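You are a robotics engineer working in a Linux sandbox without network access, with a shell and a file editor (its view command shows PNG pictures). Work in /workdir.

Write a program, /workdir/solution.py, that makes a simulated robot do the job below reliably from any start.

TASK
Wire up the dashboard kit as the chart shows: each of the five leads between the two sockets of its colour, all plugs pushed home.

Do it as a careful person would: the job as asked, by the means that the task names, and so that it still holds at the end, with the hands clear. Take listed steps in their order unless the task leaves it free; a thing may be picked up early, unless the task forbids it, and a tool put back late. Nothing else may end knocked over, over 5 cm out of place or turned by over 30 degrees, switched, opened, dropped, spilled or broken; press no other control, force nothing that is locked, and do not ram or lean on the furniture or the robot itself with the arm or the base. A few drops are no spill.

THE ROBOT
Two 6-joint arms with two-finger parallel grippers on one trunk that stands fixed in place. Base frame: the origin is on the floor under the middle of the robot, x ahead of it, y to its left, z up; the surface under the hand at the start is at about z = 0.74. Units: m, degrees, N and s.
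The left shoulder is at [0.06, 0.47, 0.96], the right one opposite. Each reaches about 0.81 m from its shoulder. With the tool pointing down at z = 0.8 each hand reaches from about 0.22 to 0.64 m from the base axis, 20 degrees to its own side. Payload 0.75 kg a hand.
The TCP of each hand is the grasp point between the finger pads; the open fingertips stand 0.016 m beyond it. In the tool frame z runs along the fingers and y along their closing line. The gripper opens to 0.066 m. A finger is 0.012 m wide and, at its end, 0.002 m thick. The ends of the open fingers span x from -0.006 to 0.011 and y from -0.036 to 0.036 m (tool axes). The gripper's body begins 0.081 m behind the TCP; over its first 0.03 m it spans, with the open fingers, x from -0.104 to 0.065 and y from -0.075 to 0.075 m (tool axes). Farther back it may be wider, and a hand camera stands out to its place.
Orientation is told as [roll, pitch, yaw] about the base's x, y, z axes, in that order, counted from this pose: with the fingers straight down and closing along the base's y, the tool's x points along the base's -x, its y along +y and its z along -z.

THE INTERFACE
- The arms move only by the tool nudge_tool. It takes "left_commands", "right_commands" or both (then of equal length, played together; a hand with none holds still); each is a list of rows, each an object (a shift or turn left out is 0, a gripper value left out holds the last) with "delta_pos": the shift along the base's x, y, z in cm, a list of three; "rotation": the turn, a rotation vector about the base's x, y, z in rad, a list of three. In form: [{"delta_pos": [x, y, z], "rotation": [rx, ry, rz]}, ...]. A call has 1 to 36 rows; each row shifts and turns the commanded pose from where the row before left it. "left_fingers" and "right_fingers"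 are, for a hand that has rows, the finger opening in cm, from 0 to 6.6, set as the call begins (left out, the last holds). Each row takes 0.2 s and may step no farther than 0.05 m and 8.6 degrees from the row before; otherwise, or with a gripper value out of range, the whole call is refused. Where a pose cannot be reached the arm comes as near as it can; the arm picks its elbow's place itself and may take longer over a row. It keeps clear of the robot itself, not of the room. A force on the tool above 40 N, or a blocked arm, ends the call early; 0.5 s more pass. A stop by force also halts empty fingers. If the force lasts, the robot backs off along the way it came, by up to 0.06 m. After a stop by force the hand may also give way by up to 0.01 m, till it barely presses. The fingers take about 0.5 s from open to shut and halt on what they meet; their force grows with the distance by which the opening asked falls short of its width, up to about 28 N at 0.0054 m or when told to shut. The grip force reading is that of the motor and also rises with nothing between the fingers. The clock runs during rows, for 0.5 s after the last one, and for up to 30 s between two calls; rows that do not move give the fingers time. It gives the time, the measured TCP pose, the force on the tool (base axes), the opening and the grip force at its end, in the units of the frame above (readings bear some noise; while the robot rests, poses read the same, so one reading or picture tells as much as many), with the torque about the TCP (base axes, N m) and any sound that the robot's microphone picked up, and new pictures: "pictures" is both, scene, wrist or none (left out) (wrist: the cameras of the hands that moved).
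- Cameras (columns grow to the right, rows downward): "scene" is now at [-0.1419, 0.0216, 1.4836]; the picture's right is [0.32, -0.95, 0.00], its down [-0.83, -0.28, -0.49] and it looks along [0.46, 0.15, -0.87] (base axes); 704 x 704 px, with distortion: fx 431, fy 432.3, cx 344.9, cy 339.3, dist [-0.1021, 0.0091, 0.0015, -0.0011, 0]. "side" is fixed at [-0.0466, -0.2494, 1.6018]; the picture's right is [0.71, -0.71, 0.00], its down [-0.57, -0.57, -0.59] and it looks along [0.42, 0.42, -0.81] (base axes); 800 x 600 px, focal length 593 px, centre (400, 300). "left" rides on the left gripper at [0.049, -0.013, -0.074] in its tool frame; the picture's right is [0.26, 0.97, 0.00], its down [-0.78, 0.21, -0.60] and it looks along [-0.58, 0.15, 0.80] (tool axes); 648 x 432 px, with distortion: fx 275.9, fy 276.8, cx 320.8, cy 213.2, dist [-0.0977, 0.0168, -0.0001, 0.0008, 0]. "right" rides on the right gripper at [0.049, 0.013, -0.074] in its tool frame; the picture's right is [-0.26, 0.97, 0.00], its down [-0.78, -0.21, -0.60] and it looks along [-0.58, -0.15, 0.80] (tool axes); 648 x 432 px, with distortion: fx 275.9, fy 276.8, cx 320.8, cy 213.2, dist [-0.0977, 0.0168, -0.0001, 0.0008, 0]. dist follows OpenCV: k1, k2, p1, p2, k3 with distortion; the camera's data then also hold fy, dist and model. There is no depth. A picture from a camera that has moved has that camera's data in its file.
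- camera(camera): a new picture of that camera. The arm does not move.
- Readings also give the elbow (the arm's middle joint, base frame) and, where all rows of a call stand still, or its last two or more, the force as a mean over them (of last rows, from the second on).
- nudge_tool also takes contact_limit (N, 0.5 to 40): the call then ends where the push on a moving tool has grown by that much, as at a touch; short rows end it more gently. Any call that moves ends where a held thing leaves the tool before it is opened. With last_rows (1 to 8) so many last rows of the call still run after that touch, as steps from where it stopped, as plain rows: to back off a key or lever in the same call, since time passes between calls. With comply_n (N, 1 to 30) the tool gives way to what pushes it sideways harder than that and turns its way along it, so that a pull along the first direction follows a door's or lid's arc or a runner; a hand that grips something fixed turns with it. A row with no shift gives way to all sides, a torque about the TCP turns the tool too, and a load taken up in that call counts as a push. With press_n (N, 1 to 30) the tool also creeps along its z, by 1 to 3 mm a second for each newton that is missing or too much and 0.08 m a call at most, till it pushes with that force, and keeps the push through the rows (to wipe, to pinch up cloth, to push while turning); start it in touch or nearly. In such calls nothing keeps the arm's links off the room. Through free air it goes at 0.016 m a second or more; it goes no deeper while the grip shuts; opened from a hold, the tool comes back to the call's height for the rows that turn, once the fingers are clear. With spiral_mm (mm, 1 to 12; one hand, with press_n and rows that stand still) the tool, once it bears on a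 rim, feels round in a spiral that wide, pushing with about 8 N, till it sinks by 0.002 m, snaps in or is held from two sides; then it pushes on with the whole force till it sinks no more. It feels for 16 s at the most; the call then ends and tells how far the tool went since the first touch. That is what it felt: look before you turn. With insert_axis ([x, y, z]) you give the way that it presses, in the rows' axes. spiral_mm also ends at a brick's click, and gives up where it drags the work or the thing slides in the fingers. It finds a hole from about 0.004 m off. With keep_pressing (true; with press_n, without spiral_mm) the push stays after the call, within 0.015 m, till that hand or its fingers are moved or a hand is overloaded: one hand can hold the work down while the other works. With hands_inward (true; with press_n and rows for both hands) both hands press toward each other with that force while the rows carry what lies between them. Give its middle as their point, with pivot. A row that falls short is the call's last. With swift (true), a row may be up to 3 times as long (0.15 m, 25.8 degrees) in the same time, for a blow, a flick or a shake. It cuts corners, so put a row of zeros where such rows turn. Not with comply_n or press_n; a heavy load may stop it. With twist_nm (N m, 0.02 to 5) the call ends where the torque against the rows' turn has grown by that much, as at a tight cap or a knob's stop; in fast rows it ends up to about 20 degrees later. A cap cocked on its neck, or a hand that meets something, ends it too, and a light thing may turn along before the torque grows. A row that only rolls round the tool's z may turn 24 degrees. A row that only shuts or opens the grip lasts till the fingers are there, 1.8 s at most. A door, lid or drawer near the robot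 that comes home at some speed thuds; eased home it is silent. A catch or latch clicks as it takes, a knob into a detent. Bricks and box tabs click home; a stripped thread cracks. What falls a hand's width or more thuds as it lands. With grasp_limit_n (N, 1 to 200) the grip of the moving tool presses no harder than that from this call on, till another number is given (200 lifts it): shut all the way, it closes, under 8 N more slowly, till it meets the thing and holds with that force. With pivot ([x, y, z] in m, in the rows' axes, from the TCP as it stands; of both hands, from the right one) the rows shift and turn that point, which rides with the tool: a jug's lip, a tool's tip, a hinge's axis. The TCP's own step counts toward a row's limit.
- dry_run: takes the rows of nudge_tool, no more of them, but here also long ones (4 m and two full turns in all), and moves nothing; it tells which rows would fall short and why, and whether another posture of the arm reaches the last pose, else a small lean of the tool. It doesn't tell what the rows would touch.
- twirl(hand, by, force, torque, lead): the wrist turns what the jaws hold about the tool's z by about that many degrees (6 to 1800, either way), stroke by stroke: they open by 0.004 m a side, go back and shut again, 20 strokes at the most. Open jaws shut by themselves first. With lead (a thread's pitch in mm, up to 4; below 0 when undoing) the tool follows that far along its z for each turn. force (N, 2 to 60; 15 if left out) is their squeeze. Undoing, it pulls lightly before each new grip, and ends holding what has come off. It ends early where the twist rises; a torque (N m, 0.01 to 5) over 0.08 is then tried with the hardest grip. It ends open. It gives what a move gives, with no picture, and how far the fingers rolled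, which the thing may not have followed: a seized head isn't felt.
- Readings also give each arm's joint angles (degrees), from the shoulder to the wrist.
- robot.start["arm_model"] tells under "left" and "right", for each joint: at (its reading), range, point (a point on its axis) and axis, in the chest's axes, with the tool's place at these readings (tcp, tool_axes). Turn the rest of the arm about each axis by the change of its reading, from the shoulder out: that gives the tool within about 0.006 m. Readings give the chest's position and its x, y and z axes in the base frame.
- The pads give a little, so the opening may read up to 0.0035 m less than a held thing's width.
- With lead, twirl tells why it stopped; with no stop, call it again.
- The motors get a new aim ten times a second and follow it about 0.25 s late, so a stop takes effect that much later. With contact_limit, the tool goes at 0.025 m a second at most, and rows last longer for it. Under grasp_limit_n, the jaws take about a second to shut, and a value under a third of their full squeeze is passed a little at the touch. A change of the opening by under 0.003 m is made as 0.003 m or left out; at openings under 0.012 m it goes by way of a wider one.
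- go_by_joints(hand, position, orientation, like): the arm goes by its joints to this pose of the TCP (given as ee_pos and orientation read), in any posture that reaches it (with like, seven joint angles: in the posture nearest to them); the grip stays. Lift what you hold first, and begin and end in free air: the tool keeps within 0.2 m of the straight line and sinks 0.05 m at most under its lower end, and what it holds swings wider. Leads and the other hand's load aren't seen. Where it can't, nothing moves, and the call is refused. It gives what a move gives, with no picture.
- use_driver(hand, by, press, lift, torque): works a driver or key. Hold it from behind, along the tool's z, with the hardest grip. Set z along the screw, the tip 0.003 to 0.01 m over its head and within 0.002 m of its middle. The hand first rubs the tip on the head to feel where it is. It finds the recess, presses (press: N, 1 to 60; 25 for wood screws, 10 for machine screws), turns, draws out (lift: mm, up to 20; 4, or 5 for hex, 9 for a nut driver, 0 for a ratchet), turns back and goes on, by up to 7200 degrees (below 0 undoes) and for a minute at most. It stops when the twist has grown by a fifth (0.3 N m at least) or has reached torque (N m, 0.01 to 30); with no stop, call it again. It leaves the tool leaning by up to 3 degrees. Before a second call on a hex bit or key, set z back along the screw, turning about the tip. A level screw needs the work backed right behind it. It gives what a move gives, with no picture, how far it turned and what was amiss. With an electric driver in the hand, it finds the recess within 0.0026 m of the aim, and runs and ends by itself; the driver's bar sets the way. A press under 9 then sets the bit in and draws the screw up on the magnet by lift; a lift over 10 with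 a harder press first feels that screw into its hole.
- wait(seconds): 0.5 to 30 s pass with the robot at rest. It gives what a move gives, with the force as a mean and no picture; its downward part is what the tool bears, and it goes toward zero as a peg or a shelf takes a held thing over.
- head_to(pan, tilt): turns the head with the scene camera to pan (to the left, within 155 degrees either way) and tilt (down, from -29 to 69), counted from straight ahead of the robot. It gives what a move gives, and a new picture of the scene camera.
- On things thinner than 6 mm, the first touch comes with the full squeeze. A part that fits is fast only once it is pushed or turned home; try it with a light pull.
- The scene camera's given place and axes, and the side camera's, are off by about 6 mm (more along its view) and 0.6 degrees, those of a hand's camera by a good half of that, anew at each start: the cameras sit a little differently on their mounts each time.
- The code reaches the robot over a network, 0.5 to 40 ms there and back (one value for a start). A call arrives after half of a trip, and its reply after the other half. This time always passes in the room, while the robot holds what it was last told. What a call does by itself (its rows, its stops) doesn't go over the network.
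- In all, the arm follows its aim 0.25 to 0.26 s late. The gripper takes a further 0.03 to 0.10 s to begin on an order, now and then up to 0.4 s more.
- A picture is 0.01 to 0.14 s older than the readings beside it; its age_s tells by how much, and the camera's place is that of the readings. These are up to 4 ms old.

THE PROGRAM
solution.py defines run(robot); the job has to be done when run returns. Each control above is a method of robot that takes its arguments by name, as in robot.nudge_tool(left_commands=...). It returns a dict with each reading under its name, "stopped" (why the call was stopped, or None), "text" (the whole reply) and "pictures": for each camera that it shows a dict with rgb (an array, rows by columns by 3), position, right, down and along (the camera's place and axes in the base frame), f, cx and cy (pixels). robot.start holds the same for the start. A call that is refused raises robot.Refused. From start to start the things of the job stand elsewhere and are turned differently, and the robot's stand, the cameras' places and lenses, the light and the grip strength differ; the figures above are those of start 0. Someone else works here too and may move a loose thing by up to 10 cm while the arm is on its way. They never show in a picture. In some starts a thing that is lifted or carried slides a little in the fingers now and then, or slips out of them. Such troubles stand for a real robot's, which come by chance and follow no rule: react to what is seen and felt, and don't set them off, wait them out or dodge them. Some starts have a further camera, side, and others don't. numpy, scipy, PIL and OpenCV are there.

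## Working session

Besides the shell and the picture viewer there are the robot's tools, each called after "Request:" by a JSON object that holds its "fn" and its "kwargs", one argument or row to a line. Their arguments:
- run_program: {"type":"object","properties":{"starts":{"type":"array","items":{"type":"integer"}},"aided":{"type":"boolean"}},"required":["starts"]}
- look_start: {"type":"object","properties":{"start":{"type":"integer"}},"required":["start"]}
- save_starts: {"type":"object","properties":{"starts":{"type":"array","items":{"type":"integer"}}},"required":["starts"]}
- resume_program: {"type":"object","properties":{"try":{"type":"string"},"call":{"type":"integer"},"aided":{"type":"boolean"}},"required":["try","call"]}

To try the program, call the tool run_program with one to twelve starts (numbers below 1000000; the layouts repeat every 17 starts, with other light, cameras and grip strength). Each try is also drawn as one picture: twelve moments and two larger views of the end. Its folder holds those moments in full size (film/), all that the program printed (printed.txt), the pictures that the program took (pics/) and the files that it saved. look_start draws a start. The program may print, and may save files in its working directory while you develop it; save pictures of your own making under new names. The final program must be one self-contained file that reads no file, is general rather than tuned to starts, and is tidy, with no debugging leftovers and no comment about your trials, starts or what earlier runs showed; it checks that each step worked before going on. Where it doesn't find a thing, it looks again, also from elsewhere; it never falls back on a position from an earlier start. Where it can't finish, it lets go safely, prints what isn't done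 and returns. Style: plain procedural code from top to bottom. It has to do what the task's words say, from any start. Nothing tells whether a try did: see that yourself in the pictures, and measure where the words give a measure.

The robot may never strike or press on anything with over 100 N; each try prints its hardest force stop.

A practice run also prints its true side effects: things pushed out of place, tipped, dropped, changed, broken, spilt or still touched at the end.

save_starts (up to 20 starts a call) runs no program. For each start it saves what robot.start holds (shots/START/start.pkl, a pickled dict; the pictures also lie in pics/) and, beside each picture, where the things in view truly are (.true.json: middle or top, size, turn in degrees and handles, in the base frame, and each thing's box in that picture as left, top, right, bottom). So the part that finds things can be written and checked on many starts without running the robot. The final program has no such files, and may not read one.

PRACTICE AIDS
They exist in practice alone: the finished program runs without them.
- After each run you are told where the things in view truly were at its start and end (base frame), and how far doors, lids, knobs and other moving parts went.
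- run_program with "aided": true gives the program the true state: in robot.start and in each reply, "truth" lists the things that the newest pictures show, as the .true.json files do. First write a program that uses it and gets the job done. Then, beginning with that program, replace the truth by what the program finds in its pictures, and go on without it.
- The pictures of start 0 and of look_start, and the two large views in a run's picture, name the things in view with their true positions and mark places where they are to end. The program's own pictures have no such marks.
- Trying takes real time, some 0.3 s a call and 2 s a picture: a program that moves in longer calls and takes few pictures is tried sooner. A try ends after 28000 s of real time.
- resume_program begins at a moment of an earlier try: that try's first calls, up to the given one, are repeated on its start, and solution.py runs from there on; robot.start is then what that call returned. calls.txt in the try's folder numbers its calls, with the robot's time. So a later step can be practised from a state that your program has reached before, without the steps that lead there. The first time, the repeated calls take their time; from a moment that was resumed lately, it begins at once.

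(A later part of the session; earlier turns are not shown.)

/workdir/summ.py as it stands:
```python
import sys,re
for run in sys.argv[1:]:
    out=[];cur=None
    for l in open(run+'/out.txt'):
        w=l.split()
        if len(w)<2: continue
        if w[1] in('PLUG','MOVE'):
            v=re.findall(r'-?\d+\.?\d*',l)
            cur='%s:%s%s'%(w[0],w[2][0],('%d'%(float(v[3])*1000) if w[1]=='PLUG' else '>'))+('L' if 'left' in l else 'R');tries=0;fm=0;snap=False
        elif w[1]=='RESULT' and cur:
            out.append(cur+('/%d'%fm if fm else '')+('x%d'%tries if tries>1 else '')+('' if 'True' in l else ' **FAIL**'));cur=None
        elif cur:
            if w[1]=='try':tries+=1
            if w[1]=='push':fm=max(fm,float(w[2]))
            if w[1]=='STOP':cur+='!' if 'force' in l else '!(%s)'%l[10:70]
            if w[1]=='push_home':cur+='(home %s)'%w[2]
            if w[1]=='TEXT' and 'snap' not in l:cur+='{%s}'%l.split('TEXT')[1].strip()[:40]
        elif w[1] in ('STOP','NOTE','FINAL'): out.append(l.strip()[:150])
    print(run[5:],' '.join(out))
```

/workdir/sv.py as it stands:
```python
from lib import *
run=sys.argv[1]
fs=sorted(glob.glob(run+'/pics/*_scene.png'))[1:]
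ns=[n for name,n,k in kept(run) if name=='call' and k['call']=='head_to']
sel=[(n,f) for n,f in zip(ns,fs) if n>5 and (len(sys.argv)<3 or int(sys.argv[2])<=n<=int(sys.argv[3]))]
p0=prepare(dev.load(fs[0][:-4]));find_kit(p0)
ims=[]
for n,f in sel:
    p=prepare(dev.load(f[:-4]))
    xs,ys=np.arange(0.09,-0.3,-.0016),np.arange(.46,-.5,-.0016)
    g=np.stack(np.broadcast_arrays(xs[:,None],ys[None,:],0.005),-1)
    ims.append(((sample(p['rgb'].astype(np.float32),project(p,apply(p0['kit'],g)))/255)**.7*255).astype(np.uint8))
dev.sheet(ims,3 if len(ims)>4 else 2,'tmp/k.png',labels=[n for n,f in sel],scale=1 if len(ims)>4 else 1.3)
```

Request:
{"fn": "run_program", "kwargs": {
  "starts": [300,301,302,303,304,305,306,307,308,309,310,311]
}}

```text
start 300: the program ran to its end; ended at 748 s after 509 calls; force stops 1, the hardest at 40 N; side effects: none; picture: runs/019_start300/film.png
truly, at the start (base frame, m): yellow patch lead middle [0.312, 0.334, 0.743]; yellow lead plug middle [0.416, 0.41, 0.746], turned -77.0 degrees; yellow lead plug middle [0.439, 0.312, 0.746], turned -77.0 degrees; blue patch lead middle [0.327, 0.595, 0.743]; blue lead plug middle [0.453, 0.61, 0.746], turned -106.0 degrees; blue lead plug middle [0.425, 0.514, 0.746], turned -106.0 degrees; green patch lead middle [0.323, 0.146, 0.743]; green lead plug middle [0.439, 0.202, 0.746], turned -87.0 degrees; green lead plug middle [0.444, 0.102, 0.746], turned -87.0 degrees; red patch lead middle [0.287, -0.114, 0.743]; red lead plug middle [0.414, -0.114, 0.746], turned -113.0 degrees; red lead plug middle [0.374, -0.206, 0.746], turned -113.0 degrees; white patch lead middle [0.278, 0.028, 0.743]; white lead plug middle [0.404, 0.034, 0.747], turned -110.0 degrees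; white lead plug middle [0.369, -0.06, 0.747], turned -110.0 degrees
truly, at the end (base frame, m): yellow patch lead middle [0.369, 0.505, 0.755]; yellow lead plug middle [0.486, 0.553, 0.772], turned -90.0 degrees; yellow lead plug middle [0.486, 0.453, 0.772], turned -90.0 degrees; blue patch lead middle [0.369, 0.346, 0.755]; blue lead plug middle [0.483, 0.393, 0.772], turned -90.0 degrees; blue lead plug middle [0.483, 0.293, 0.772], turned -90.0 degrees; green patch lead middle [0.374, 0.062, 0.766]; green lead plug middle [0.486, -0.032, 0.772], turned 91.0 degrees; green lead plug middle [0.486, 0.153, 0.772], turned -90.0 degrees; red patch lead middle [0.374, 0.126, 0.768]; red lead plug middle [0.484, 0.063, 0.772], turned -90.0 degrees; red lead plug middle [0.484, 0.2, 0.772], turned 92.0 degrees; white patch lead middle [0.383, -0.151, 0.771]; white lead plug middle [0.494, -0.197, 0.772], turned 90.0 degrees; white lead plug middle [0.494, -0.092, 0.772], turned -90.0 degrees
All five leads are plugged in.

start 301: the program ran to its end; ended at 768 s after 533 calls; force stops 0; side effects: none; picture: runs/019_start301/film.png
truly, at the start (base frame, m): yellow patch lead middle [0.309, 0.416, 0.743]; yellow lead plug middle [0.437, 0.43, 0.746], turned -107.0 degrees; yellow lead plug middle [0.409, 0.334, 0.746], turned -107.0 degrees; blue patch lead middle [0.29, 0.594, 0.743]; blue lead plug middle [0.415, 0.579, 0.746], turned -120.0 degrees; blue lead plug middle [0.365, 0.492, 0.746], turned -120.0 degrees; green patch lead middle [0.299, 0.144, 0.743]; green lead plug middle [0.414, 0.202, 0.746], turned -86.0 degrees; green lead plug middle [0.421, 0.103, 0.746], turned -86.0 degrees; red patch lead middle [0.285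, -0.168, 0.743]; red lead plug middle [0.409, -0.141, 0.746], turned -101.0 degrees; red lead plug middle [0.39, -0.239, 0.746], turned -101.0 degrees; white patch lead middle [0.327, 0.016, 0.743]; white lead plug middle [0.441, 0.071, 0.747], turned -88.0 degrees; white lead plug middle [0.445, -0.029, 0.747], turned -88.0 degrees
truly, at the end (base frame, m): yellow patch lead middle [0.373, 0.501, 0.773]; yellow lead plug middle [0.486, 0.453, 0.772], turned 88.0 degrees; yellow lead plug middle [0.486, 0.553, 0.772], turned -90.0 degrees; blue patch lead middle [0.368, 0.344, 0.757]; blue lead plug middle [0.483, 0.393, 0.773], turned -90.0 degrees; blue lead plug middle [0.483, 0.293, 0.772], turned -90.0 degrees; green patch lead middle [0.376, 0.053, 0.764]; green lead plug middle [0.486, -0.032, 0.772], turned 89.0 degrees; green lead plug middle [0.486, 0.153, 0.772], turned -90.0 degrees; red patch lead middle [0.37, 0.131, 0.756]; red lead plug middle [0.484, 0.2, 0.772], turned -90.0 degrees; red lead plug middle [0.484, 0.063, 0.772], turned -90.0 degrees; white patch lead middle [0.383, -0.151, 0.771]; white lead plug middle [0.494, -0.197, 0.772], turned 90.0 degrees; white lead plug middle [0.494, -0.092, 0.772], turned -90.0 degrees
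All five leads are plugged in.

start 302: the program ran to its end; ended at 719 s after 494 calls; force stops 0; side effects: none; picture: runs/019_start302/film.png
truly, at the start (base frame, m): yellow patch lead middle [0.318, 0.307, 0.743]; yellow lead plug middle [0.4, 0.405, 0.746], turned -62.0 degrees; yellow lead plug middle [0.446, 0.317, 0.746], turned -68.0 degrees; blue patch lead middle [0.312, 0.573, 0.743]; blue lead plug middle [0.438, 0.568, 0.746], turned -115.0 degrees; blue lead plug middle [0.396, 0.478, 0.746], turned -115.0 degrees; green patch lead middle [0.309, 0.192, 0.744]; green lead plug middle [0.438, 0.21, 0.746], turned -103.0 degrees; green lead plug middle [0.411, 0.114, 0.746], turned -107.0 degrees; red patch lead middle [0.3, -0.124, 0.743]; red lead plug middle [0.424, -0.098, 0.746], turned -101.0 degrees; red lead plug middle [0.405, -0.196, 0.746], turned -101.0 degrees; white patch lead middle [0.282, 0.027, 0.743]; white lead plug middle [0.4, 0.072, 0.747], turned -93.0 degrees; white lead plug middle [0.396, -0.028, 0.747], turned -93.0 degrees
truly, at the end (base frame, m): yellow patch lead middle [0.373, 0.501, 0.773]; yellow lead plug middle [0.486, 0.453, 0.772], turned 90.0 degrees; yellow lead plug middle [0.486, 0.553, 0.772], turned -90.0 degrees; blue patch lead middle [0.369, 0.345, 0.754]; blue lead plug middle [0.483, 0.393, 0.772], turned -90.0 degrees; blue lead plug middle [0.483, 0.293, 0.771], turned -90.0 degrees; green patch lead middle [0.376, 0.053, 0.764]; green lead plug middle [0.486, -0.032, 0.772], turned 89.0 degrees; green lead plug middle [0.486, 0.153, 0.772], turned -90.0 degrees; red patch lead middle [0.37, 0.131, 0.756]; red lead plug middle [0.484, 0.2, 0.772], turned -90.0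 degrees; red lead plug middle [0.483, 0.063, 0.773], turned -90.0 degrees; white patch lead middle [0.383, -0.151, 0.771]; white lead plug middle [0.494, -0.197, 0.772], turned 91.0 degrees; white lead plug middle [0.494, -0.092, 0.772], turned -90.0 degrees
All five leads are plugged in.

start 303: the program ran to its end; ended at 850 s after 612 calls; force stops 0; side effects: none; picture: runs/019_start303/film.png
truly, at the start (base frame, m): yellow patch lead middle [0.291, 0.32, 0.743]; yellow lead plug middle [0.404, 0.382, 0.746], turned -84.0 degrees; yellow lead plug middle [0.414, 0.283, 0.746], turned -84.0 degrees; blue patch lead middle [0.285, 0.548, 0.743]; blue lead plug middle [0.411, 0.565, 0.746], turned -105.0 degrees; blue lead plug middle [0.384, 0.468, 0.746], turned -105.0 degrees; green patch lead middle [0.294, 0.163, 0.743]; green lead plug middle [0.4, 0.235, 0.746], turned -79.0 degrees; green lead plug middle [0.42, 0.137, 0.746], turned -79.0 degrees; red patch lead middle [0.281, -0.171, 0.743]; red lead plug middle [0.372, -0.082, 0.746], turned -69.0 degrees; red lead plug middle [0.408, -0.176, 0.746], turned -69.0 degrees; white patch lead middle [0.293, 0.002, 0.743]; white lead plug middle [0.395, 0.077, 0.747], turned -77.0 degrees; white lead plug middle [0.418, -0.02, 0.747], turned -77.0 degrees
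truly, at the end (base frame, m): yellow patch lead middle [0.369, 0.507, 0.755]; yellow lead plug middle [0.486, 0.553, 0.772], turned -90.0 degrees; yellow lead plug middle [0.486, 0.453, 0.772], turned -90.0 degrees; blue patch lead middle [0.369, 0.345, 0.753]; blue lead plug middle [0.483, 0.393, 0.771], turned -90.0 degrees; blue lead plug middle [0.483, 0.293, 0.771], turned -90.0 degrees; green patch lead middle [0.375, 0.071, 0.756]; green lead plug middle [0.486, 0.153, 0.772], turned -90.0 degrees; green lead plug middle [0.486, -0.032, 0.772], turned -91.0 degrees; red patch lead middle [0.378, 0.123, 0.772]; red lead plug middle [0.484, 0.063, 0.772], turned -90.0 degrees; red lead plug middle [0.484, 0.2, 0.772], turned 90.0 degrees; white patch lead middle [0.385, -0.152, 0.772]; white lead plug middle [0.494, -0.197, 0.772], turned 87.0 degrees; white lead plug middle [0.494, -0.092, 0.772], turned -90.0 degrees
All five leads are plugged in.

start 304: the program ran to its end; ended at 1720 s after 1130 calls; force stops 1, the hardest at 40 N; side effects: none; picture: runs/019_start304/film.png
truly, at the start (base frame, m): yellow patch lead middle [0.292, 0.362, 0.743]; yellow lead plug middle [0.416, 0.395, 0.746], turned -96.0 degrees; yellow lead plug middle [0.403, 0.296, 0.746], turned -105.0 degrees; blue patch lead middle [0.277, 0.483, 0.743]; blue lead plug middle [0.377, 0.561, 0.746], turned -75.0 degrees; blue lead plug middle [0.403, 0.464, 0.746], turned -75.0 degrees; green patch lead middle [0.309, 0.329, 0.744]; green lead plug middle [0.433, 0.355, 0.746], turned -98.0 degrees; green lead plug middle [0.418, 0.256, 0.746], turned -103.0 degrees; red patch lead middle [0.322, -0.177, 0.743]; red lead plug middle [0.443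, -0.139, 0.746], turned -96.0 degrees; red lead plug middle [0.433, -0.239, 0.746], turned -96.0 degrees; white patch lead middle [0.325, 0.007, 0.743]; white lead plug middle [0.446, 0.044, 0.747], turned -96.0 degrees; white lead plug middle [0.435, -0.056, 0.747], turned -96.0 degrees
truly, at the end (base frame, m): yellow patch lead middle [0.375, 0.469, 0.758]; yellow lead plug middle [0.486, 0.552, 0.772], turned -89.0 degrees; yellow lead plug middle [0.486, 0.453, 0.772], turned -89.0 degrees; blue patch lead middle [0.414, 0.303, 0.781]; blue lead plug middle [0.483, 0.393, 0.772], turned -90.0 degrees; blue lead plug middle [0.316, 0.307, 0.749], turned -178.0 degrees; green patch lead middle [0.377, 0.053, 0.767]; green lead plug middle [0.486, -0.032, 0.772], turned 90.0 degrees; green lead plug middle [0.486, 0.153, 0.772], turned -90.0 degrees; red patch lead middle [0.371, 0.135, 0.766]; red lead plug middle [0.484, 0.063, 0.772], turned -91.0 degrees; red lead plug middle [0.484, 0.2, 0.772], turned 91.0 degrees; white patch lead middle [0.383, -0.151, 0.771]; white lead plug middle [0.494, -0.197, 0.772], turned 90.0 degrees; white lead plug middle [0.494, -0.092, 0.772], turned -90.0 degrees
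Not done: the lead(s) blue.

start 305: the program ran to its end; ended at 759 s after 522 calls; force stops 0; side effects: none; picture: runs/019_start305/film.png
truly, at the start (base frame, m): yellow patch lead middle [0.322, 0.302, 0.744]; yellow lead plug middle [0.413, 0.394, 0.746], turned -67.0 degrees; yellow lead plug middle [0.45, 0.303, 0.746], turned -69.0 degrees; blue patch lead middle [0.281, 0.528, 0.743]; blue lead plug middle [0.402, 0.562, 0.746], turned -97.0 degrees; blue lead plug middle [0.389, 0.463, 0.746], turned -97.0 degrees; green patch lead middle [0.318, 0.214, 0.743]; green lead plug middle [0.438, 0.241, 0.746], turned -101.0 degrees; green lead plug middle [0.433, 0.149, 0.746], turned -99.0 degrees; red patch lead middle [0.312, -0.217, 0.743]; red lead plug middle [0.417, -0.145, 0.746], turned -79.0 degrees; red lead plug middle [0.436, -0.243, 0.746], turned -79.0 degrees; white patch lead middle [0.281, -0.017, 0.743]; white lead plug middle [0.38, 0.061, 0.747], turned -75.0 degrees; white lead plug middle [0.406, -0.036, 0.747], turned -75.0 degrees
truly, at the end (base frame, m): yellow patch lead middle [0.369, 0.508, 0.755]; yellow lead plug middle [0.486, 0.553, 0.772], turned -90.0 degrees; yellow lead plug middle [0.486, 0.453, 0.772], turned -90.0 degrees; blue patch lead middle [0.371, 0.341, 0.758]; blue lead plug middle [0.483, 0.393, 0.773], turned -91.0 degrees; blue lead plug middle [0.483, 0.293, 0.772], turned -90.0 degrees; green patch lead middle [0.377, 0.053, 0.766]; green lead plug middle [0.486, -0.032, 0.772], turned 89.0 degrees; green lead plug middle [0.486, 0.153, 0.772], turned -90.0 degrees; red patch lead middle [0.372, 0.143, 0.766]; red lead plug middle [0.484, 0.063, 0.772], turned -91.0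 degrees; red lead plug middle [0.484, 0.2, 0.772], turned 90.0 degrees; white patch lead middle [0.383, -0.15, 0.771]; white lead plug middle [0.494, -0.197, 0.772], turned 90.0 degrees; white lead plug middle [0.494, -0.092, 0.772], turned -90.0 degrees
All five leads are plugged in.

start 306: the program ran to its end; ended at 741 s after 520 calls; force stops 0; side effects: none; picture: runs/019_start306/film.png
truly, at the start (base frame, m): yellow patch lead middle [0.32, 0.296, 0.743]; yellow lead plug middle [0.411, 0.387, 0.746], turned -68.0 degrees; yellow lead plug middle [0.448, 0.294, 0.746], turned -68.0 degrees; blue patch lead middle [0.265, 0.455, 0.743]; blue lead plug middle [0.355, 0.543, 0.746], turned -69.0 degrees; blue lead plug middle [0.391, 0.45, 0.746], turned -69.0 degrees; green patch lead middle [0.283, 0.139, 0.743]; green lead plug middle [0.391, 0.206, 0.746], turned -83.0 degrees; green lead plug middle [0.409, 0.107, 0.746], turned -81.0 degrees; red patch lead middle [0.3, -0.089, 0.743]; red lead plug middle [0.426, -0.074, 0.746], turned -106.0 degrees; red lead plug middle [0.397, -0.17, 0.746], turned -106.0 degrees; white patch lead middle [0.245, 0.129, 0.744]; white lead plug middle [0.366, 0.154, 0.747], turned -100.0 degrees; white lead plug middle [0.351, 0.054, 0.747], turned -106.0 degrees; wiring chart middle [0.769, 0.078, 0.873], turned -90.0 degrees
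truly, at the end (base frame, m): yellow patch lead middle [0.369, 0.507, 0.755]; yellow lead plug middle [0.486, 0.553, 0.772], turned -90.0 degrees; yellow lead plug middle [0.486, 0.453, 0.772], turned -90.0 degrees; blue patch lead middle [0.374, 0.338, 0.76]; blue lead plug middle [0.483, 0.393, 0.772], turned -90.0 degrees; blue lead plug middle [0.483, 0.293, 0.772], turned -90.0 degrees; green patch lead middle [0.377, 0.052, 0.764]; green lead plug middle [0.486, -0.032, 0.772], turned 89.0 degrees; green lead plug middle [0.486, 0.153, 0.772], turned -90.0 degrees; red patch lead middle [0.37, 0.13, 0.755]; red lead plug middle [0.484, 0.2, 0.772], turned -90.0 degrees; red lead plug middle [0.484, 0.063, 0.772], turned -90.0 degrees; white patch lead middle [0.394, -0.146, 0.756]; white lead plug middle [0.494, -0.197, 0.772], turned -90.0 degrees; white lead plug middle [0.494, -0.092, 0.772], turned -90.0 degrees
All five leads are plugged in.

start 307: the program ran to its end; ended at 730 s after 513 calls; force stops 0; side effects: none; picture: runs/019_start307/film.png
truly, at the start (base frame, m): yellow patch lead middle [0.252, 0.218, 0.743]; yellow lead plug middle [0.359, 0.288, 0.746], turned -78.0 degrees; yellow lead plug middle [0.378, 0.19, 0.746], turned -79.0 degrees; blue patch lead middle [0.287, 0.446, 0.743]; blue lead plug middle [0.369, 0.543, 0.746], turned -64.0 degrees; blue lead plug middle [0.414, 0.453, 0.746], turned -64.0 degrees; green patch lead middle [0.333, 0.269, 0.744]; green lead plug middle [0.449, 0.325, 0.746], turned -88.0 degrees; green lead plug middle [0.453, 0.224, 0.746], turned -87.0 degrees; red patch lead middle [0.322, -0.044, 0.744]; red lead plug middle [0.426, 0.027, 0.746], turned -79.0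 degrees; red lead plug middle [0.447, -0.072, 0.746], turned -76.0 degrees; white patch lead middle [0.296, 0.013, 0.743]; white lead plug middle [0.401, 0.08, 0.747], turned -81.0 degrees; white lead plug middle [0.422, -0.018, 0.747], turned -83.0 degrees
truly, at the end (base frame, m): yellow patch lead middle [0.382, 0.503, 0.757]; yellow lead plug middle [0.486, 0.453, 0.772], turned -90.0 degrees; yellow lead plug middle [0.486, 0.553, 0.772], turned -90.0 degrees; blue patch lead middle [0.368, 0.341, 0.756]; blue lead plug middle [0.483, 0.393, 0.772], turned -91.0 degrees; blue lead plug middle [0.483, 0.293, 0.772], turned -90.0 degrees; green patch lead middle [0.374, 0.062, 0.756]; green lead plug middle [0.486, 0.153, 0.772], turned -90.0 degrees; green lead plug middle [0.486, -0.032, 0.772], turned -90.0 degrees; red patch lead middle [0.37, 0.135, 0.755]; red lead plug middle [0.484, 0.2, 0.772], turned -90.0 degrees; red lead plug middle [0.483, 0.063, 0.771], turned -90.0 degrees; white patch lead middle [0.394, -0.146, 0.756]; white lead plug middle [0.494, -0.197, 0.772], turned -90.0 degrees; white lead plug middle [0.494, -0.092, 0.772], turned -90.0 degrees
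All five leads are plugged in.

start 308: the program ran to its end; ended at 710 s after 482 calls; force stops 0; side effects: none; picture: runs/019_start308/film.png
truly, at the start (base frame, m): yellow patch lead middle [0.255, 0.3, 0.744]; yellow lead plug middle [0.373, 0.35, 0.746], turned -90.0 degrees; yellow lead plug middle [0.373, 0.25, 0.746], turned -91.0 degrees; blue patch lead middle [0.329, 0.507, 0.743]; blue lead plug middle [0.452, 0.537, 0.746], turned -99.0 degrees; blue lead plug middle [0.436, 0.438, 0.746], turned -99.0 degrees; green patch lead middle [0.311, 0.265, 0.743]; green lead plug middle [0.43, 0.314, 0.746], turned -91.0 degrees; green lead plug middle [0.429, 0.214, 0.746], turned -91.0 degrees; red patch lead middle [0.296, -0.238, 0.743]; red lead plug middle [0.365, -0.132, 0.746], turned -56.0 degrees; red lead plug middle [0.42, -0.216, 0.746], turned -56.0 degrees; white patch lead middle [0.315, 0.08, 0.743]; white lead plug middle [0.44, 0.102, 0.747], turned -103.0 degrees; white lead plug middle [0.417, 0.005, 0.747], turned -103.0 degrees
truly, at the end (base frame, m): yellow patch lead middle [0.369, 0.508, 0.754]; yellow lead plug middle [0.486, 0.553, 0.772], turned -90.0 degrees; yellow lead plug middle [0.486, 0.453, 0.772], turned -90.0 degrees; blue patch lead middle [0.369, 0.343, 0.756]; blue lead plug middle [0.483, 0.393, 0.772], turned -90.0 degrees; blue lead plug middle [0.483, 0.293, 0.772], turned -90.0 degrees; green patch lead middle [0.374, 0.062, 0.756]; green lead plug middle [0.486, 0.153, 0.772], turned -90.0 degrees; green lead plug middle [0.486, -0.032, 0.772], turned -90.0 degrees; red patch lead middle [0.37, 0.132, 0.754]; red lead plug middle [0.484, 0.2, 0.772], turned -90.0 degrees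; red lead plug middle [0.484, 0.063, 0.772], turned -90.0 degrees; white patch lead middle [0.384, -0.151, 0.771]; white lead plug middle [0.494, -0.197, 0.772], turned 91.0 degrees; white lead plug middle [0.494, -0.092, 0.772], turned -90.0 degrees
All five leads are plugged in.

start 309: the program ran to its end; ended at 772 s after 528 calls; force stops 0; side effects: none; picture: runs/019_start309/film.png
truly, at the start (base frame, m): yellow patch lead middle [0.258, 0.223, 0.744]; yellow lead plug middle [0.368, 0.291, 0.746], turned -81.0 degrees; yellow lead plug middle [0.382, 0.192, 0.746], turned -82.0 degrees; blue patch lead middle [0.273, 0.436, 0.743]; blue lead plug middle [0.357, 0.53, 0.746], turned -65.0 degrees; blue lead plug middle [0.399, 0.44, 0.746], turned -65.0 degrees; green patch lead middle [0.328, 0.18, 0.743]; green lead plug middle [0.451, 0.218, 0.746], turned -96.0 degrees; green lead plug middle [0.441, 0.118, 0.746], turned -96.0 degrees; red patch lead middle [0.294, -0.16, 0.743]; red lead plug middle [0.39, -0.077, 0.746], turned -73.0 degrees; red lead plug middle [0.42, -0.173, 0.746], turned -73.0 degrees; white patch lead middle [0.326, 0.014, 0.743]; white lead plug middle [0.445, 0.059, 0.747], turned -92.0 degrees; white lead plug middle [0.441, -0.041, 0.747], turned -92.0 degrees
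truly, at the end (base frame, m): yellow patch lead middle [0.374, 0.497, 0.773]; yellow lead plug middle [0.486, 0.453, 0.773], turned 87.0 degrees; yellow lead plug middle [0.486, 0.553, 0.772], turned -90.0 degrees; blue patch lead middle [0.369, 0.341, 0.756]; blue lead plug middle [0.483, 0.393, 0.772], turned -90.0 degrees; blue lead plug middle [0.483, 0.293, 0.772], turned -90.0 degrees; green patch lead middle [0.378, 0.053, 0.766]; green lead plug middle [0.486, -0.032, 0.772], turned 91.0 degrees; green lead plug middle [0.486, 0.153, 0.772], turned -90.0 degrees; red patch lead middle [0.37, 0.133, 0.754]; red lead plug middle [0.483, 0.2, 0.771], turned -90.0 degrees; red lead plug middle [0.484, 0.063, 0.772], turned -90.0 degrees; white patch lead middle [0.385, -0.152, 0.772]; white lead plug middle [0.494, -0.197, 0.772], turned 92.0 degrees; white lead plug middle [0.494, -0.092, 0.772], turned -90.0 degrees
All five leads are plugged in.

start 310: the program ran to its end; ended at 740 s after 497 calls; force stops 0; side effects: none; picture: runs/019_start310/film.png
truly, at the start (base frame, m): yellow patch lead middle [0.269, 0.291, 0.744]; yellow lead plug middle [0.399, 0.295, 0.746], turned -111.0 degrees; yellow lead plug middle [0.361, 0.202, 0.746], turned -110.0 degrees; blue patch lead middle [0.296, 0.53, 0.743]; blue lead plug middle [0.417, 0.567, 0.746], turned -96.0 degrees; blue lead plug middle [0.406, 0.468, 0.746], turned -96.0 degrees; green patch lead middle [0.303, 0.219, 0.743]; green lead plug middle [0.431, 0.21, 0.746], turned -117.0 degrees; green lead plug middle [0.386, 0.121, 0.746], turned -117.0 degrees; red patch lead middle [0.302, -0.221, 0.743]; red lead plug middle [0.376, -0.118, 0.746], turned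 -59.0 degrees; red lead plug middle [0.427, -0.204, 0.746], turned -59.0 degrees; white patch lead middle [0.316, 0.001, 0.743]; white lead plug middle [0.437, 0.038, 0.747], turned -96.0 degrees; white lead plug middle [0.426, -0.061, 0.747], turned -96.0 degrees
truly, at the end (base frame, m): yellow patch lead middle [0.375, 0.496, 0.772]; yellow lead plug middle [0.486, 0.453, 0.772], turned 90.0 degrees; yellow lead plug middle [0.486, 0.553, 0.772], turned -90.0 degrees; blue patch lead middle [0.369, 0.341, 0.756]; blue lead plug middle [0.483, 0.393, 0.772], turned -90.0 degrees; blue lead plug middle [0.483, 0.293, 0.772], turned -90.0 degrees; green patch lead middle [0.376, 0.054, 0.765]; green lead plug middle [0.486, -0.032, 0.772], turned 90.0 degrees; green lead plug middle [0.486, 0.153, 0.772], turned -90.0 degrees; red patch lead middle [0.371, 0.135, 0.754]; red lead plug middle [0.483, 0.201, 0.772], turned -92.0 degrees; red lead plug middle [0.484, 0.063, 0.772], turned -91.0 degrees; white patch lead middle [0.384, -0.151, 0.771]; white lead plug middle [0.494, -0.197, 0.772], turned 90.0 degrees; white lead plug middle [0.494, -0.092, 0.772], turned -90.0 degrees
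All five leads are plugged in.

start 311: the program ran to its end; ended at 772 s after 543 calls; force stops 0; side effects: none; picture: runs/019_start311/film.png
truly, at the start (base frame, m): yellow patch lead middle [0.261, 0.366, 0.743]; yellow lead plug middle [0.388, 0.381, 0.746], turned -106.0 degrees; yellow lead plug middle [0.361, 0.285, 0.746], turned -106.0 degrees; blue patch lead middle [0.292, 0.547, 0.743]; blue lead plug middle [0.418, 0.556, 0.746], turned -109.0 degrees; blue lead plug middle [0.386, 0.462, 0.746], turned -109.0 degrees; green patch lead middle [0.324, 0.186, 0.743]; green lead plug middle [0.445, 0.23, 0.746], turned -93.0 degrees; green lead plug middle [0.441, 0.13, 0.746], turned -93.0 degrees; red patch lead middle [0.325, -0.228, 0.743]; red lead plug middle [0.407, -0.131, 0.746], turned -64.0 degrees; red lead plug middle [0.451, -0.221, 0.746], turned -64.0 degrees; white patch lead middle [0.272, -0.045, 0.743]; white lead plug middle [0.342, 0.06, 0.747], turned -57.0 degrees; white lead plug middle [0.396, -0.024, 0.747], turned -57.0 degrees
truly, at the end (base frame, m): yellow patch lead middle [0.369, 0.5, 0.755]; yellow lead plug middle [0.486, 0.553, 0.772], turned -90.0 degrees; yellow lead plug middle [0.486, 0.453, 0.772], turned -90.0 degrees; blue patch lead middle [0.369, 0.343, 0.755]; blue lead plug middle [0.483, 0.393, 0.772], turned -90.0 degrees; blue lead plug middle [0.483, 0.293, 0.772], turned -90.0 degrees; green patch lead middle [0.375, 0.054, 0.763]; green lead plug middle [0.486, -0.032, 0.772], turned 90.0 degrees; green lead plug middle [0.486, 0.153, 0.772], turned -90.0 degrees; red patch lead middle [0.37, 0.131, 0.756]; red lead plug middle [0.483, 0.2, 0.773], turned -90.0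 degrees; red lead plug middle [0.484, 0.063, 0.772], turned -91.0 degrees; white patch lead middle [0.382, -0.149, 0.77]; white lead plug middle [0.494, -0.197, 0.772], turned 91.0 degrees; white lead plug middle [0.494, -0.092, 0.772], turned -90.0 degrees
All five leads are plugged in.
```

```bash
cd /workdir && python summ.py runs/019* | cut -c1-1500
```

```text
019_start300 14:r>R 33:r-137L/16 72:r0L/16 108:w-292R/20 161:w-397R/28 210:g-47L/20 264:g-232R!/28 312:b93L/16 350:b193L/16 387:y>L 402:y353L/12 444:y253L/16
019_start301 14:r>R 29:r0L/16 68:r-137L/12 99:w-292R/16 147:w-397R/24 197:g-47L(home True)/28 275:g-232R/12 315:b93L/24x2 375:b193L **FAIL** 393:b193L/16 432:y353L/8 475:y253L/20
019_start302 14:r>R 29:r0L/20 71:r-137L/20x2 120:w-292R/20 173:w-397R/16 218:g-47L/20 260:g-232R/20 301:b93L/16 342:b193L/12 377:y>L 392:y353L/12 436:y253L/12
019_start303 14:r>R 33:r-137L/20 74:r0L/20 121:w-292R/20 173:w-397R/20 221:g-47L/12 272:g-232R/12 315:b93L(home True)/16x3 396:b193L(home True)/20 448:y>L 463:y353L/8x2 533:y253L/12
019_start304 14:r>R 31:r-137L/16 78:r0L/20 116:w-292R/16 170:w-397R/24 215:g-47L/20 262:g-232R/28 306:b93L/12 344:b193L/24x2 397:y>L 412:y>L 427 NOTE search by hand yellow [(array([-89., 225.]), 0.74), (array([-159.2,  133.4]), 0.58), (array([-141.,  227.]), 0.57), (array([-255.,  225.]), 0 429 NOTE search by hand yellow [(array([-89., 225.]), 0.74), (array([-159.2,  133.4]), 0.58), (array([-141.,  227.]), 0.57), (array([-255.,  225.]), 0 432 NOTE search by hand yellow [(array([-89., 225.]), 0.74), (array([-159.2,  133.4]), 0.58), (array([-141.,  227.]), 0.57), (array([-255.,  225.]), 0 435:y253L{heard: pop, pop}/16 507:b>L 524:b193L **FAIL** 537:b193L **FAIL** 550 NOTE no move for blue [-205.  217.] 551 NOTE no move for blue [-205.  217.] 552:b>L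 567:b193L **FAIL** 580:y>L 595:y353L/12x2 645:b193L/20 685:b>L! **FAIL** 702:b>L 719:b93L **FAIL** 734:b93L **FAIL** 747:b>L 762:b93L **FAIL** 777:b93L **FAIL** 790:b>L 805:b>L 820:b93L **FAIL** 835:b93L **FAIL** 848:b93L **FAIL** 861:b93L **FAIL** 874:b93L **FAIL** 887:b93L **FAIL** 900:b93L **FAIL** 913 NOTE search by hand blue [(array([-171.,  121.]), np.float64(0.68)), (array([-170.8,   64.6]), np.float64(0.5)), (array([-97.8,  83.8]), np.float6 915 NOTE search by hand blue [(array([-171.,  121.]), np.float64(0.68)), (array([-170.8,   64.6]), np.float64(0.5)), (array([-97.8,  83.8]), np.float6 918 NOTE search by hand blue [(array([-171.,  121.]), np.float64(0.68)), (array([-170.8,   64.6]), np.float64(0.5)), (array([-97.8,  83.8
019_start305 14:r>R 29:r-137L/16 70:r0L/24 110:w-292R/16 155:w-397R/20 202:g-47L/20 250:g-232R/20 287:b93L(home True)/20 340:b193L/12 379:y>L 394:y353L/20x2 459:y253L/16
019_start306 14:r>R 29:r0L/8 76:r-137L/16 111:w-292R/16 165:w-397R/20 214:g-47L/24 263:g-232R/16 308:b93L/12 351:b193L/16 389:y>L 404:y353L/12 446:y253L/8x2
019_start307 14:r0L/20 66:r-137L/12 97:w-292R/16 153:w-397R/16 213:g-47L/20 267:g-232R/24 307:b93L/20 343:b193L/16 382:y>L 397:y253L/8 448:y353L/24
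019_start308 14:r>R 31:r0L/20 81:r-137L/20 118:w-292R/28 169:w-397R/16 215:g-47L/24 259:g-232R/20 299:b93L/16 338:b193L/12 379:y353L/8 423:y253L/8
019_start309 14:r>R 29:r0L/20 71:r-137L/12 115:w-292R/24 176:w-397R/24 222:g-47L/20 265:g-232R/24x2 325:b93L/16 370:b193L/12 407:y>L 422:y353L/24 469:y253L/20
019_start310 14:r>R 29:r0L/12 65:r-137L/20 98:w-292R/16 151:w-397R/16 200:g-47L/20 240:g-232R/24 282:b93L/16 317:b193L/12 355:y>L 370:y>L 385:y353L/16 428:y253L/12x2
019_start311 14:r>R 31:r0L/16 73:r-137L/24 110:w-292R/20 170:w-397R/20 225:g-47L/20 277:g-232R/24 319:b93L/16 356:b193L/16 395:y>L 410:y253L/24 457:y353L/16x2
```

```bash
cd /workdir && ./py sv.py runs/019_start304 300 600 && awk '$1>=397 && $1<=452' runs/019_start304/out.txt | cut -c1-170
```

```text
397 SURVEY ['yellow -67 193 0 (1.13)', 'yellow -145 199 -10 (0.61)']
397 MOVE yellow [-67. 193.] [-84. 235.] left 0.0 2
398   go left [-85.9 193.   73.2] err [ 0.1 -0.1  0.3  1.1 -1.   1.8] [-4.6  0.9  1.7]
399   kit 0.52 [-0.1 -0.2  0.1 -0.3 -0.5 -0.4]
399   on table 0.56 [ 0.1  1.1 -5.2 -3.7  0.3  0.4] 6.669483513003504
401   run_up err [ 0.1 -0.  -0.3 -1.3 -0.1  0.7] [-0.5 -0.5  0.3  4.8 -1.6  2. ]
402   kit 0.41 [-0.   0.2  0.   1.   0.5  0.2]
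402   on table 0.58 [-0.  -0.4 -0.5 -0.4  0.1  0.3] 6.898686045157453
404   run_up err [-0.2 -0.2  0.1 -0.3 -0.1  0. ] [-0.3 -0.3  0.2  5.  -1.6  2. ]
405   down [ 0.3  0.4 -0.3 -2.7  0.3 -1.1] [-1.4  1.6  4.8]
406   closed 0.0105 [ 0.   4.5  0.  -5.4  0.  -2.8]
407   go left [-105.  235.   39.] err [ 0.3  0.2  0.4 -0.6  1.8  1.4] [0.5 1.  2.8]
408   go left [-105.  235.   21.] err [-0.2  0.2 -0.4 -0.6 -0.3 -0. ] [-0.3  0.9  2.6]
410   go left [-110.2  235.7   70.7] err [-0.3  0.4  0.1 -1.1 -0.3 -0.9] [ 2.2 -0.9 -4.2]
410 RESULT True
412 SURVEY ['yellow -81 91 -10 (1.26)', 'yellow -145 95 -180 (0.60)']
412 MOVE yellow [-81.2  90.6] [-69. 145.] left 0.0 2
413   go left [-97.5  93.4  73.4] err [ 0.4 -0.6 -0.   4.1  1.5 -0.1] [-3.2  2.6  2.3]
414   kit 0.58 [ 0.1  0.   0.1 -0.1  0.9 -0. ]
414   on table 0.45 [ 0.   2.3  4.6 -3.3  3.1 -0.1] 6.508629499354827
416   run_up err [ 0.1 -0.  -0.1  0.1  0.2 -0.4] [-0.6 -0.5  0.1  3.6 -3.   2.2]
417   kit 0.44 [0.1 0.2 0.1 0.3 0.3 0.3]
417   on table 0.47 [-0.1  0.   0.4 -1.2  0.   0.9] 7.4254898950550645
419   run_up err [ 0.2 -0.5  0.1 -0.1 -0.   0.4] [-0.8 -0.2  0.   3.7 -3.   1.9]
420   down [ 0.3  0.2 -0.5 -2.7 -0.4 -0.5] [-3.7 -0.2  8.7]
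421   closed 0.0105 [ 0.  -2.2  0.  -2.6  0.  -0.7]
422   go left [-88.6 145.   39.1] err [-0.2  0.4  0.1 -1.3  0.5  0.1] [-1.7 -0.5  2.9]
423   go left [-88.6 145.   21.1] err [-0.1 -0.1  0.2 -0.8 -0.1 -0.1] [0.6 0.1 2.2]
425   go left [-95.1 144.9  69.8] err [ 0.3  0.5  0.1 -0.9  0.6 -1.7] [ 2.1 -0.9 -4.5]
425 RESULT True
427 NOTE search by hand yellow [(array([-89., 225.]), 0.74), (array([-159.2,  133.4]), 0.58), (array([-141.,  227.]), 0.57), (array([-255.,  225.]), 0.55), (array([-249.,
428   go right [-150.  -283.7  180. ] err [ 0.5 -0.5  0.2  0.9  1.8  9.1] [-5.2 -7.5 -2.9]
429   kit 0.56 [-0.   0.1  0.1 -1.2  0.9  0.1]
429 NOTE search by hand yellow [(array([-89., 225.]), 0.74), (array([-159.2,  133.4]), 0.58), (array([-141.,  227.]), 0.57), (array([-255.,  225.]), 0.55), (array([-249.,
430   go right [-150.  -423.7  180. ] err [ 0.7 -0.4 -0.4  2.2  3.6  7.4] [4.9 5.7 0.2]
431   kit 0.55 [ 0.2  0.2  0.1 -0.1  0.5  0.4]
432 NOTE search by hand yellow [(array([-89., 225.]), 0.74), (array([-159.2,  133.4]), 0.58), (array([-141.,  227.]), 0.57), (array([-255.,  225.]), 0.55), (array([-249.,
433   go left [-150.  -123.7  180. ] err [ 0.7 -0.2 -0.   2.8  2.  -4.8] [-4.4  5.7 -0.7]
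434   kit 0.66 [ 0.  -0.1 -0.1 -0.3 -0.3 -0.7]
435 SURVEY ['yellow -85 145 10 (1.54)', 'yellow -91 227 10 (1.40)']
435 PLUG yellow [-85.2 145.4] 0.253 left 20 0 [-54. 353.]
436   go left [-101.5  142.6   73.4] err [-0.7 -0.4 -0.1  1.6 -0.   5.3] [-3.2  2.9  1.2]
437   kit 0.61 [ 0.  -0.3  0.2 -0.6  0.6 -0.3]
437   on table 0.62 [-0.1  2.1 -0.6 -2.9  0.8 -1.1] 5.46727405482249
439   run_up err [ 0.  -0.2 -0.  -0.4 -0.3 -0.5] [-0.6 -0.4 -0.1  3.3 -2.9  2.5]
440   kit 0.28 [-0.   0.1 -0.   0.7  0.2  0.4]
440   on table 0.61 [ 0.1 -0.8 -0.4 -0.2  0.   0.1] 5.384835831742649
442   run_up err [ 0.1  0.1 -0.2 -0.1 -0.5  0.3] [-0.6 -0.5  0.1  3.4 -2.6  2.3]
443   down [ 0.2  0.2 -0.3 -1.8 -0.2 -0.9] [-0.8  0.4  5.3]
444   closed 0.0105 [ 0.  -1.1  0.  -2.2  0.   0.9]
445 TEXT heard: pop, pop
445   go left [-153.1  129.2  506. ] err [-0.1 -0.4  0.   5.2 -2.   2.6] [ 1.  -1.4 -4.1]
446   go left [-10.7 359.5 506. ] err [ -0.3   1.2  -0.2   8.8  -1.7 -10.2] [-5.  -0.8 -4.2]
449   go left [-115.   254.5   76. ] err [ 0.1 -0.2 -0.4 -5.7 -2.8  4.6] [-4.1 -0.1  2.8]
450   go left [-57.9 253.   48. ] err [ 0.2  0.2  0.2 -4.   2.7 -0.7] [1.2 0.3 2.5]
451   kit 0.46 [-0.1  0.   0.2  0.2 -0.6  0.2]
451   held 0.31 [ 0.  -3.  -0.3  0.3  0.   0.7]
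451  try [0.  0.5]
```

View /workdir/tmp/k.png

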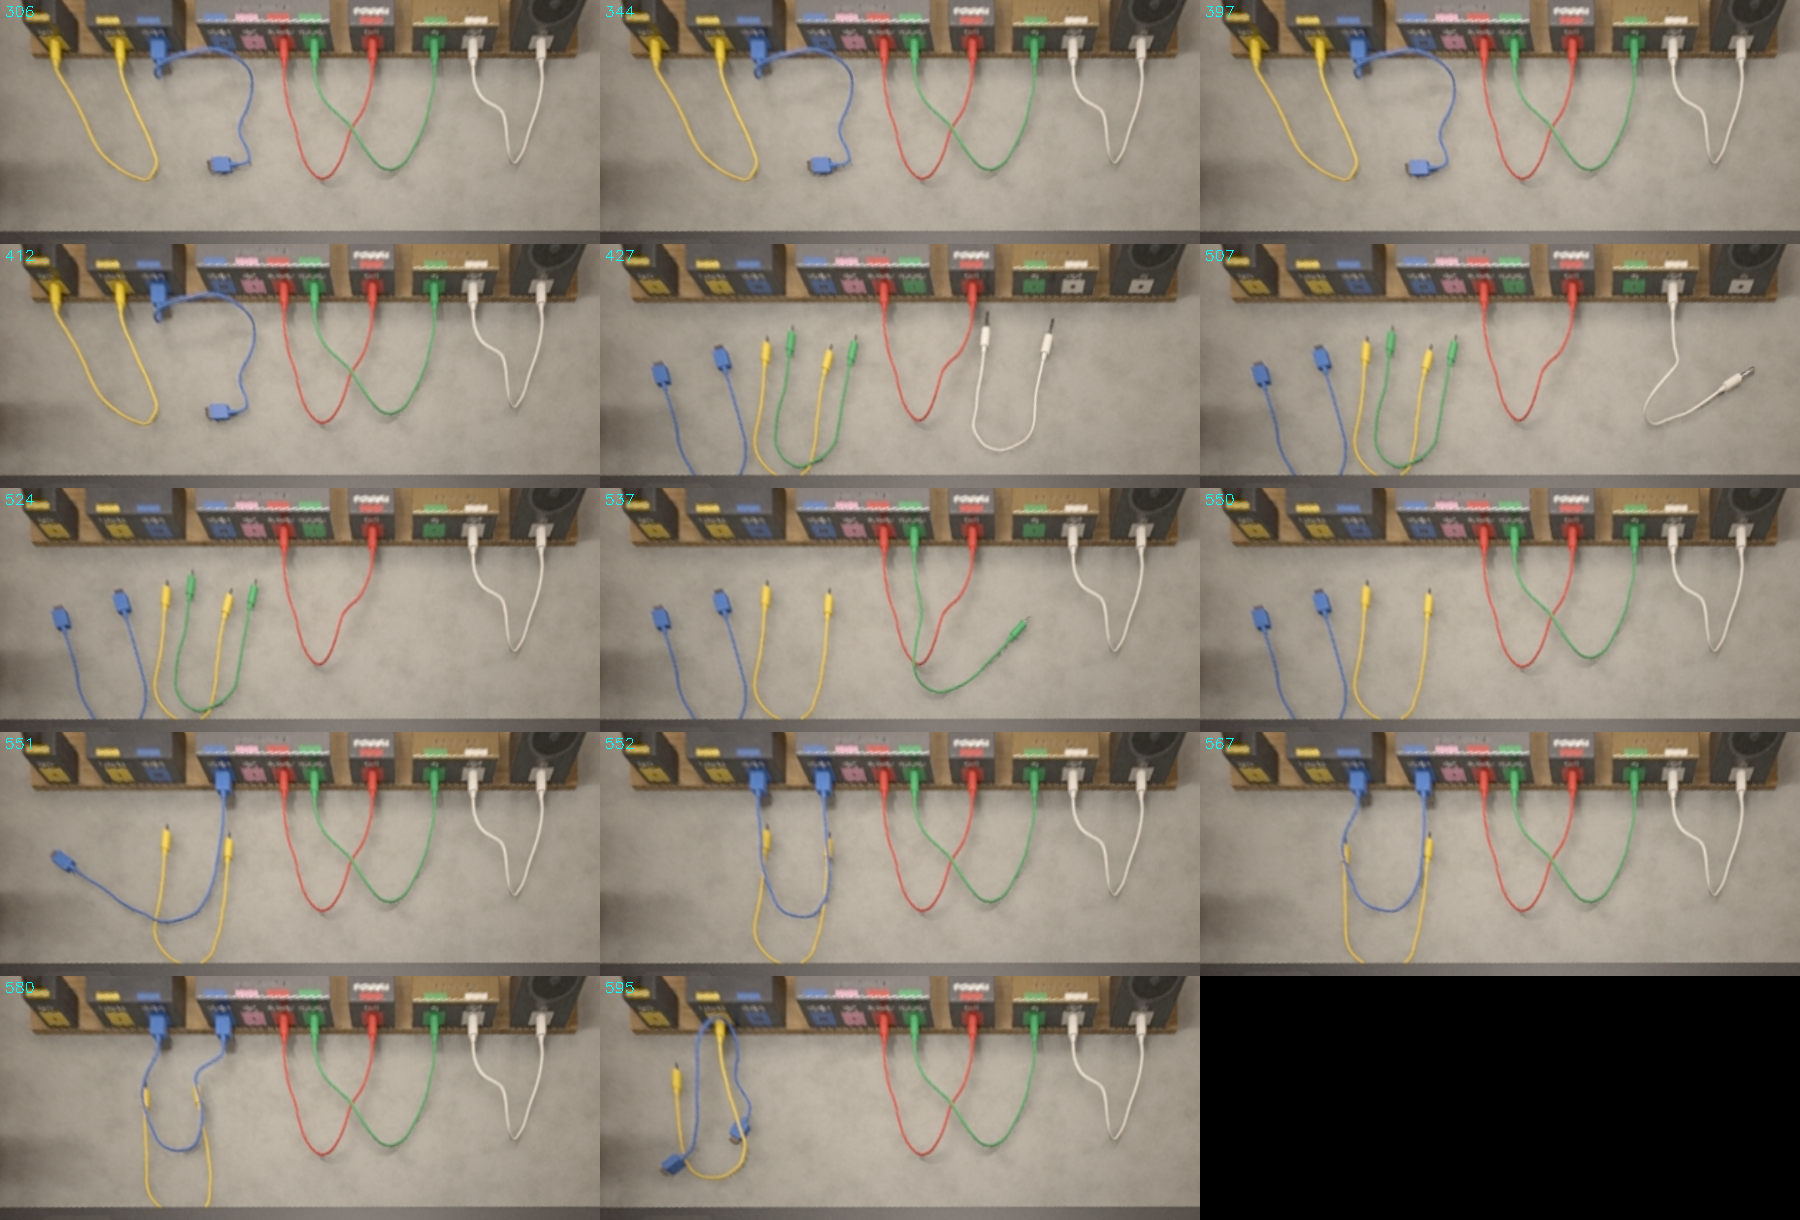

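```bash
cd /workdir && sed -i "s#fs=sorted(glob.glob(run+'/pics/\*_scene.png'))#fs=sorted(glob.glob(run+'/pics/*_scene.png'),key=lambda f:int(f.split('/')[-1].split('_')[0]))#" sv.py && ./py sv.py runs/019_start304 500 800 && awk '$1>=507 && $1<=750' runs/019_start304/out.txt | grep -E "SURVEY|MOVE|PLUG|closed|on table|STOP|no way|held" | cut -c1-130
```

```text
507 SURVEY ['blue -216 357 120 (1.50)', 'blue -166 250 140 (0.96)']
507 MOVE blue [-216.   357.1] [-169.  370.] left -40.0 2
509   on table 0.13 [-0.5 -0.2  2.4 -2.   6.3 -1.2] 4.736124924449759
512   on table 0.14 [11.7  3.7  2.1 -1.4  5.8 -5.5] 2.0288932075473345
518   closed 0.0109 [ 0.  -0.3  0.   0.6  0.  -0.1]
524 SURVEY ['blue -130 402 50 (1.61)', 'blue -205 217 -180 (0.96)']
524 PLUG blue [-130.   401.7] 0.193 left 20 0 None
526   on table 0.54 [-7.1 -2.5  1.3 -8.9  0.4  4.3] 9.523354919840054
529   on table 0.45 [ 0.6  0.2 -0.1 -0.7  0.1 -0.1] 9.39957894080006
533   closed 0.0218 [ 0.   2.4  0.  -0.6  0.  -2.2]
537 SURVEY ['blue -132 402 50 (1.50)', 'blue -205 217 -180 (0.96)']
537 PLUG blue [-132.   401.7] 0.193 left 20 0 None
539   on table 0.48 [-7.   7.2  2.6 -8.8 -0.2  0.8] 9.159633317097112
542   on table 0.33 [ 0.5 -0.6 -0.3  0.5 -0.2  1. ] 9.930306814320867
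546   closed 0.0218 [ 0.  -6.5  0.  -8.   0.  -1.2]
550 SURVEY ['blue -130 404 50 (1.41)', 'blue -205 217 -180 (0.95)']
551 SURVEY ['blue -130 404 50 (1.41)', 'blue -205 217 -180 (0.86)']
552 SURVEY ['blue -130 404 50 (1.41)', 'blue -205 217 -180 (0.76)']
552 MOVE blue [-130.   403.7] [-64. 385.] left 0.0 2
554   on table 0.50 [ -1.8   2.6   2.3 -11.8  -0.3   4.8] 11.711745777316686
557   on table 0.42 [ 0.  -0.4 -0.2 -0.1 -0.2 -0.4] 11.167127632656628
561   closed 0.0218 [ 0.  -2.   0.  -0.5  0.  -1.4]
567 SURVEY ['blue -58 396 20 (1.59)', 'blue -205 217 -180 (0.76)']
567 PLUG blue [-57.8 395.8] 0.193 left 15 0 None
569   on table 0.45 [ 7.2  9.  -6.8 -9.9 -5.7  6.6] 15.277645135769871
572   on table 0.34 [ 0.5 -0.6  0.3  0.2  0.3 -1.3] 13.877151133624585
576   closed 0.0229 [ 0.  -3.7  0.  -3.3  0.  -2.7]
580 SURVEY ['yellow -59 339 0 (1.46)']
580 MOVE yellow [-59. 339.] [-69. 295.] left 0.0 1
582   on table 0.66 [-0.   1.9  0.9 -2.3 -0.8 -1.4] 5.094045607407179
585   on table 0.68 [-0.2 -0.3  0.3 -0.9  0.2  1.1] 6.170903655523456
589   closed 0.0105 [ 0.   3.4  0.  -5.4  0.  -1.5]
595 SURVEY ['yellow -65 297 0 (1.44)']
595 PLUG yellow [-65. 297.] 0.353 left 15 0 None
597   on table 0.44 [-0.1 11.  -2.8  0.1 -1.9 -3.5] 5.218536613040531
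600   on table 0.62 [-0.2 -6.2 -0.1 -3.1 -0.1  1.9] 6.079078140098641
604   closed 0.0105 [ 0.   0.1  0.  -3.6  0.  -0.3]
606   held 0.54 [-0.  -5.3  0.2  1.7 -0.   1.7]
609   held 0.51 [-0.  -0.2  0.2 -0.3  0.1  0.2]
612   held 0.50 [-0.   0.4  0.1 -0.2  0.   0.1]
615   held 0.51 [ 0.   0.4  0.  -0.2  0.   0.1]
622   held 0.53 [ 0.  -1.  -0.2 -0.2 -0.1  0.5]
625   held 0.49 [-0.   0.8  0.1 -0.2  0.  -0.1]
639   held 0.62 [-0.  -0.9 -0.   0.1  0.   0.1]
645 SURVEY ['blue -85 380 30 (1.70)', 'blue -192 286 130 (1.65)']
645 PLUG blue [-84.9 380. ] 0.193 left 15 0 None
647   on table 0.71 [ 8.5  1.5 -7.1 -4.  -3.8 -0.1] 6.189890664523532
650   on table 0.70 [ 1.3 -1.3  0.2 -0.3 -0.2  0.2] 6.073154674570664
654   closed 0.021 [ 0.   4.1  0.  -3.3  0.  -1.2]
656   held 0.67 [ 1.3 -1.3 -0.   0.6  0.  -0.6]
659   held 0.59 [ 0.4 -0.3 -0.1  0.1 -0.  -0.1]
662   held 0.56 [ 0.2 -0.1 -0.   0.1 -0.  -0.1]
665   held 0.54 [ 0.1 -0.1 -0.1  0.  -0.  -0. ]
679   held 0.63 [-0.1  2.3 -0.  -0.1 -0.  -0.7]
685 SURVEY ['blue -166 256 -110 (1.29)']
685 MOVE blue [-165.8  255.8] [-154.  115.] left 0.0 1
687   on table 0.15 [ 2.2  8.   5.4  7.5 -2.  -2.5] 4.811996320591046
690   on table 0.13 [ 2.4  1.9  6.   7.1 -1.9  1.7] 7.961574908991879
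696   closed 0.0109 [ 0.  -0.1  0.   0.4  0.   0.1]
697 STOP stopped in row 20 (left hand): the force on the tool passed its limit at 40 N (the readings are from after the stop); the
702 SURVEY ['blue -149 257 90 (1.56)']
702 MOVE blue [-149.  257.] [-154.  115.] left 0.0 1
704   on table 0.41 [-5.4 10.3 -3.7 -6.2  0.1  0.2] 9.193971694791014
707   on table 0.32 [-1.2 -1.2 -0.9 -0.  -0.4  0.2] 9.147111804432926
713   closed 0.0214 [ 0.  -9.   0.  -0.2  0.   0.1]
719 SURVEY ['blue -143 159 90 (1.34)']
719 PLUG blue [-143.  159.] 0.093 left 20 0 None
721   on table 0.76 [-18.7   2.2  -2.3  -3.4   0.7   0.3] 6.671868429370983
724   on table 0.78 [-1.7  0.2 -0.1 -0.1  0.2  0.5] 7.098621863841956
730   closed 0.0227 [ 0.  -2.1  0.   0.6  0.  -0.4]
734 SURVEY ['blue -143 159 90 (1.23)']
734 PLUG blue [-143.  159.] 0.093 left 20 0 None
736   on table 0.72 [-19.2   1.8  -1.   -3.2   2.4   0.8] 6.8131075040681965
739   on table 0.74 [-1.6 -0.1 -0.3 -0.3 -0.3  0.5] 7.318763508675392
743   closed 0.0225 [ 0.  -1.6  0.  -6.2  0.  -0.6]
747 SURVEY ['blue -145 159 90 (1.15)']
747 MOVE blue [-145.  159.] [-169.  100.] left 0.0 1
749   on table 0.72 [-19.6   1.9  -0.   -3.3   1.6   1.1] 7.270016686962639
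```

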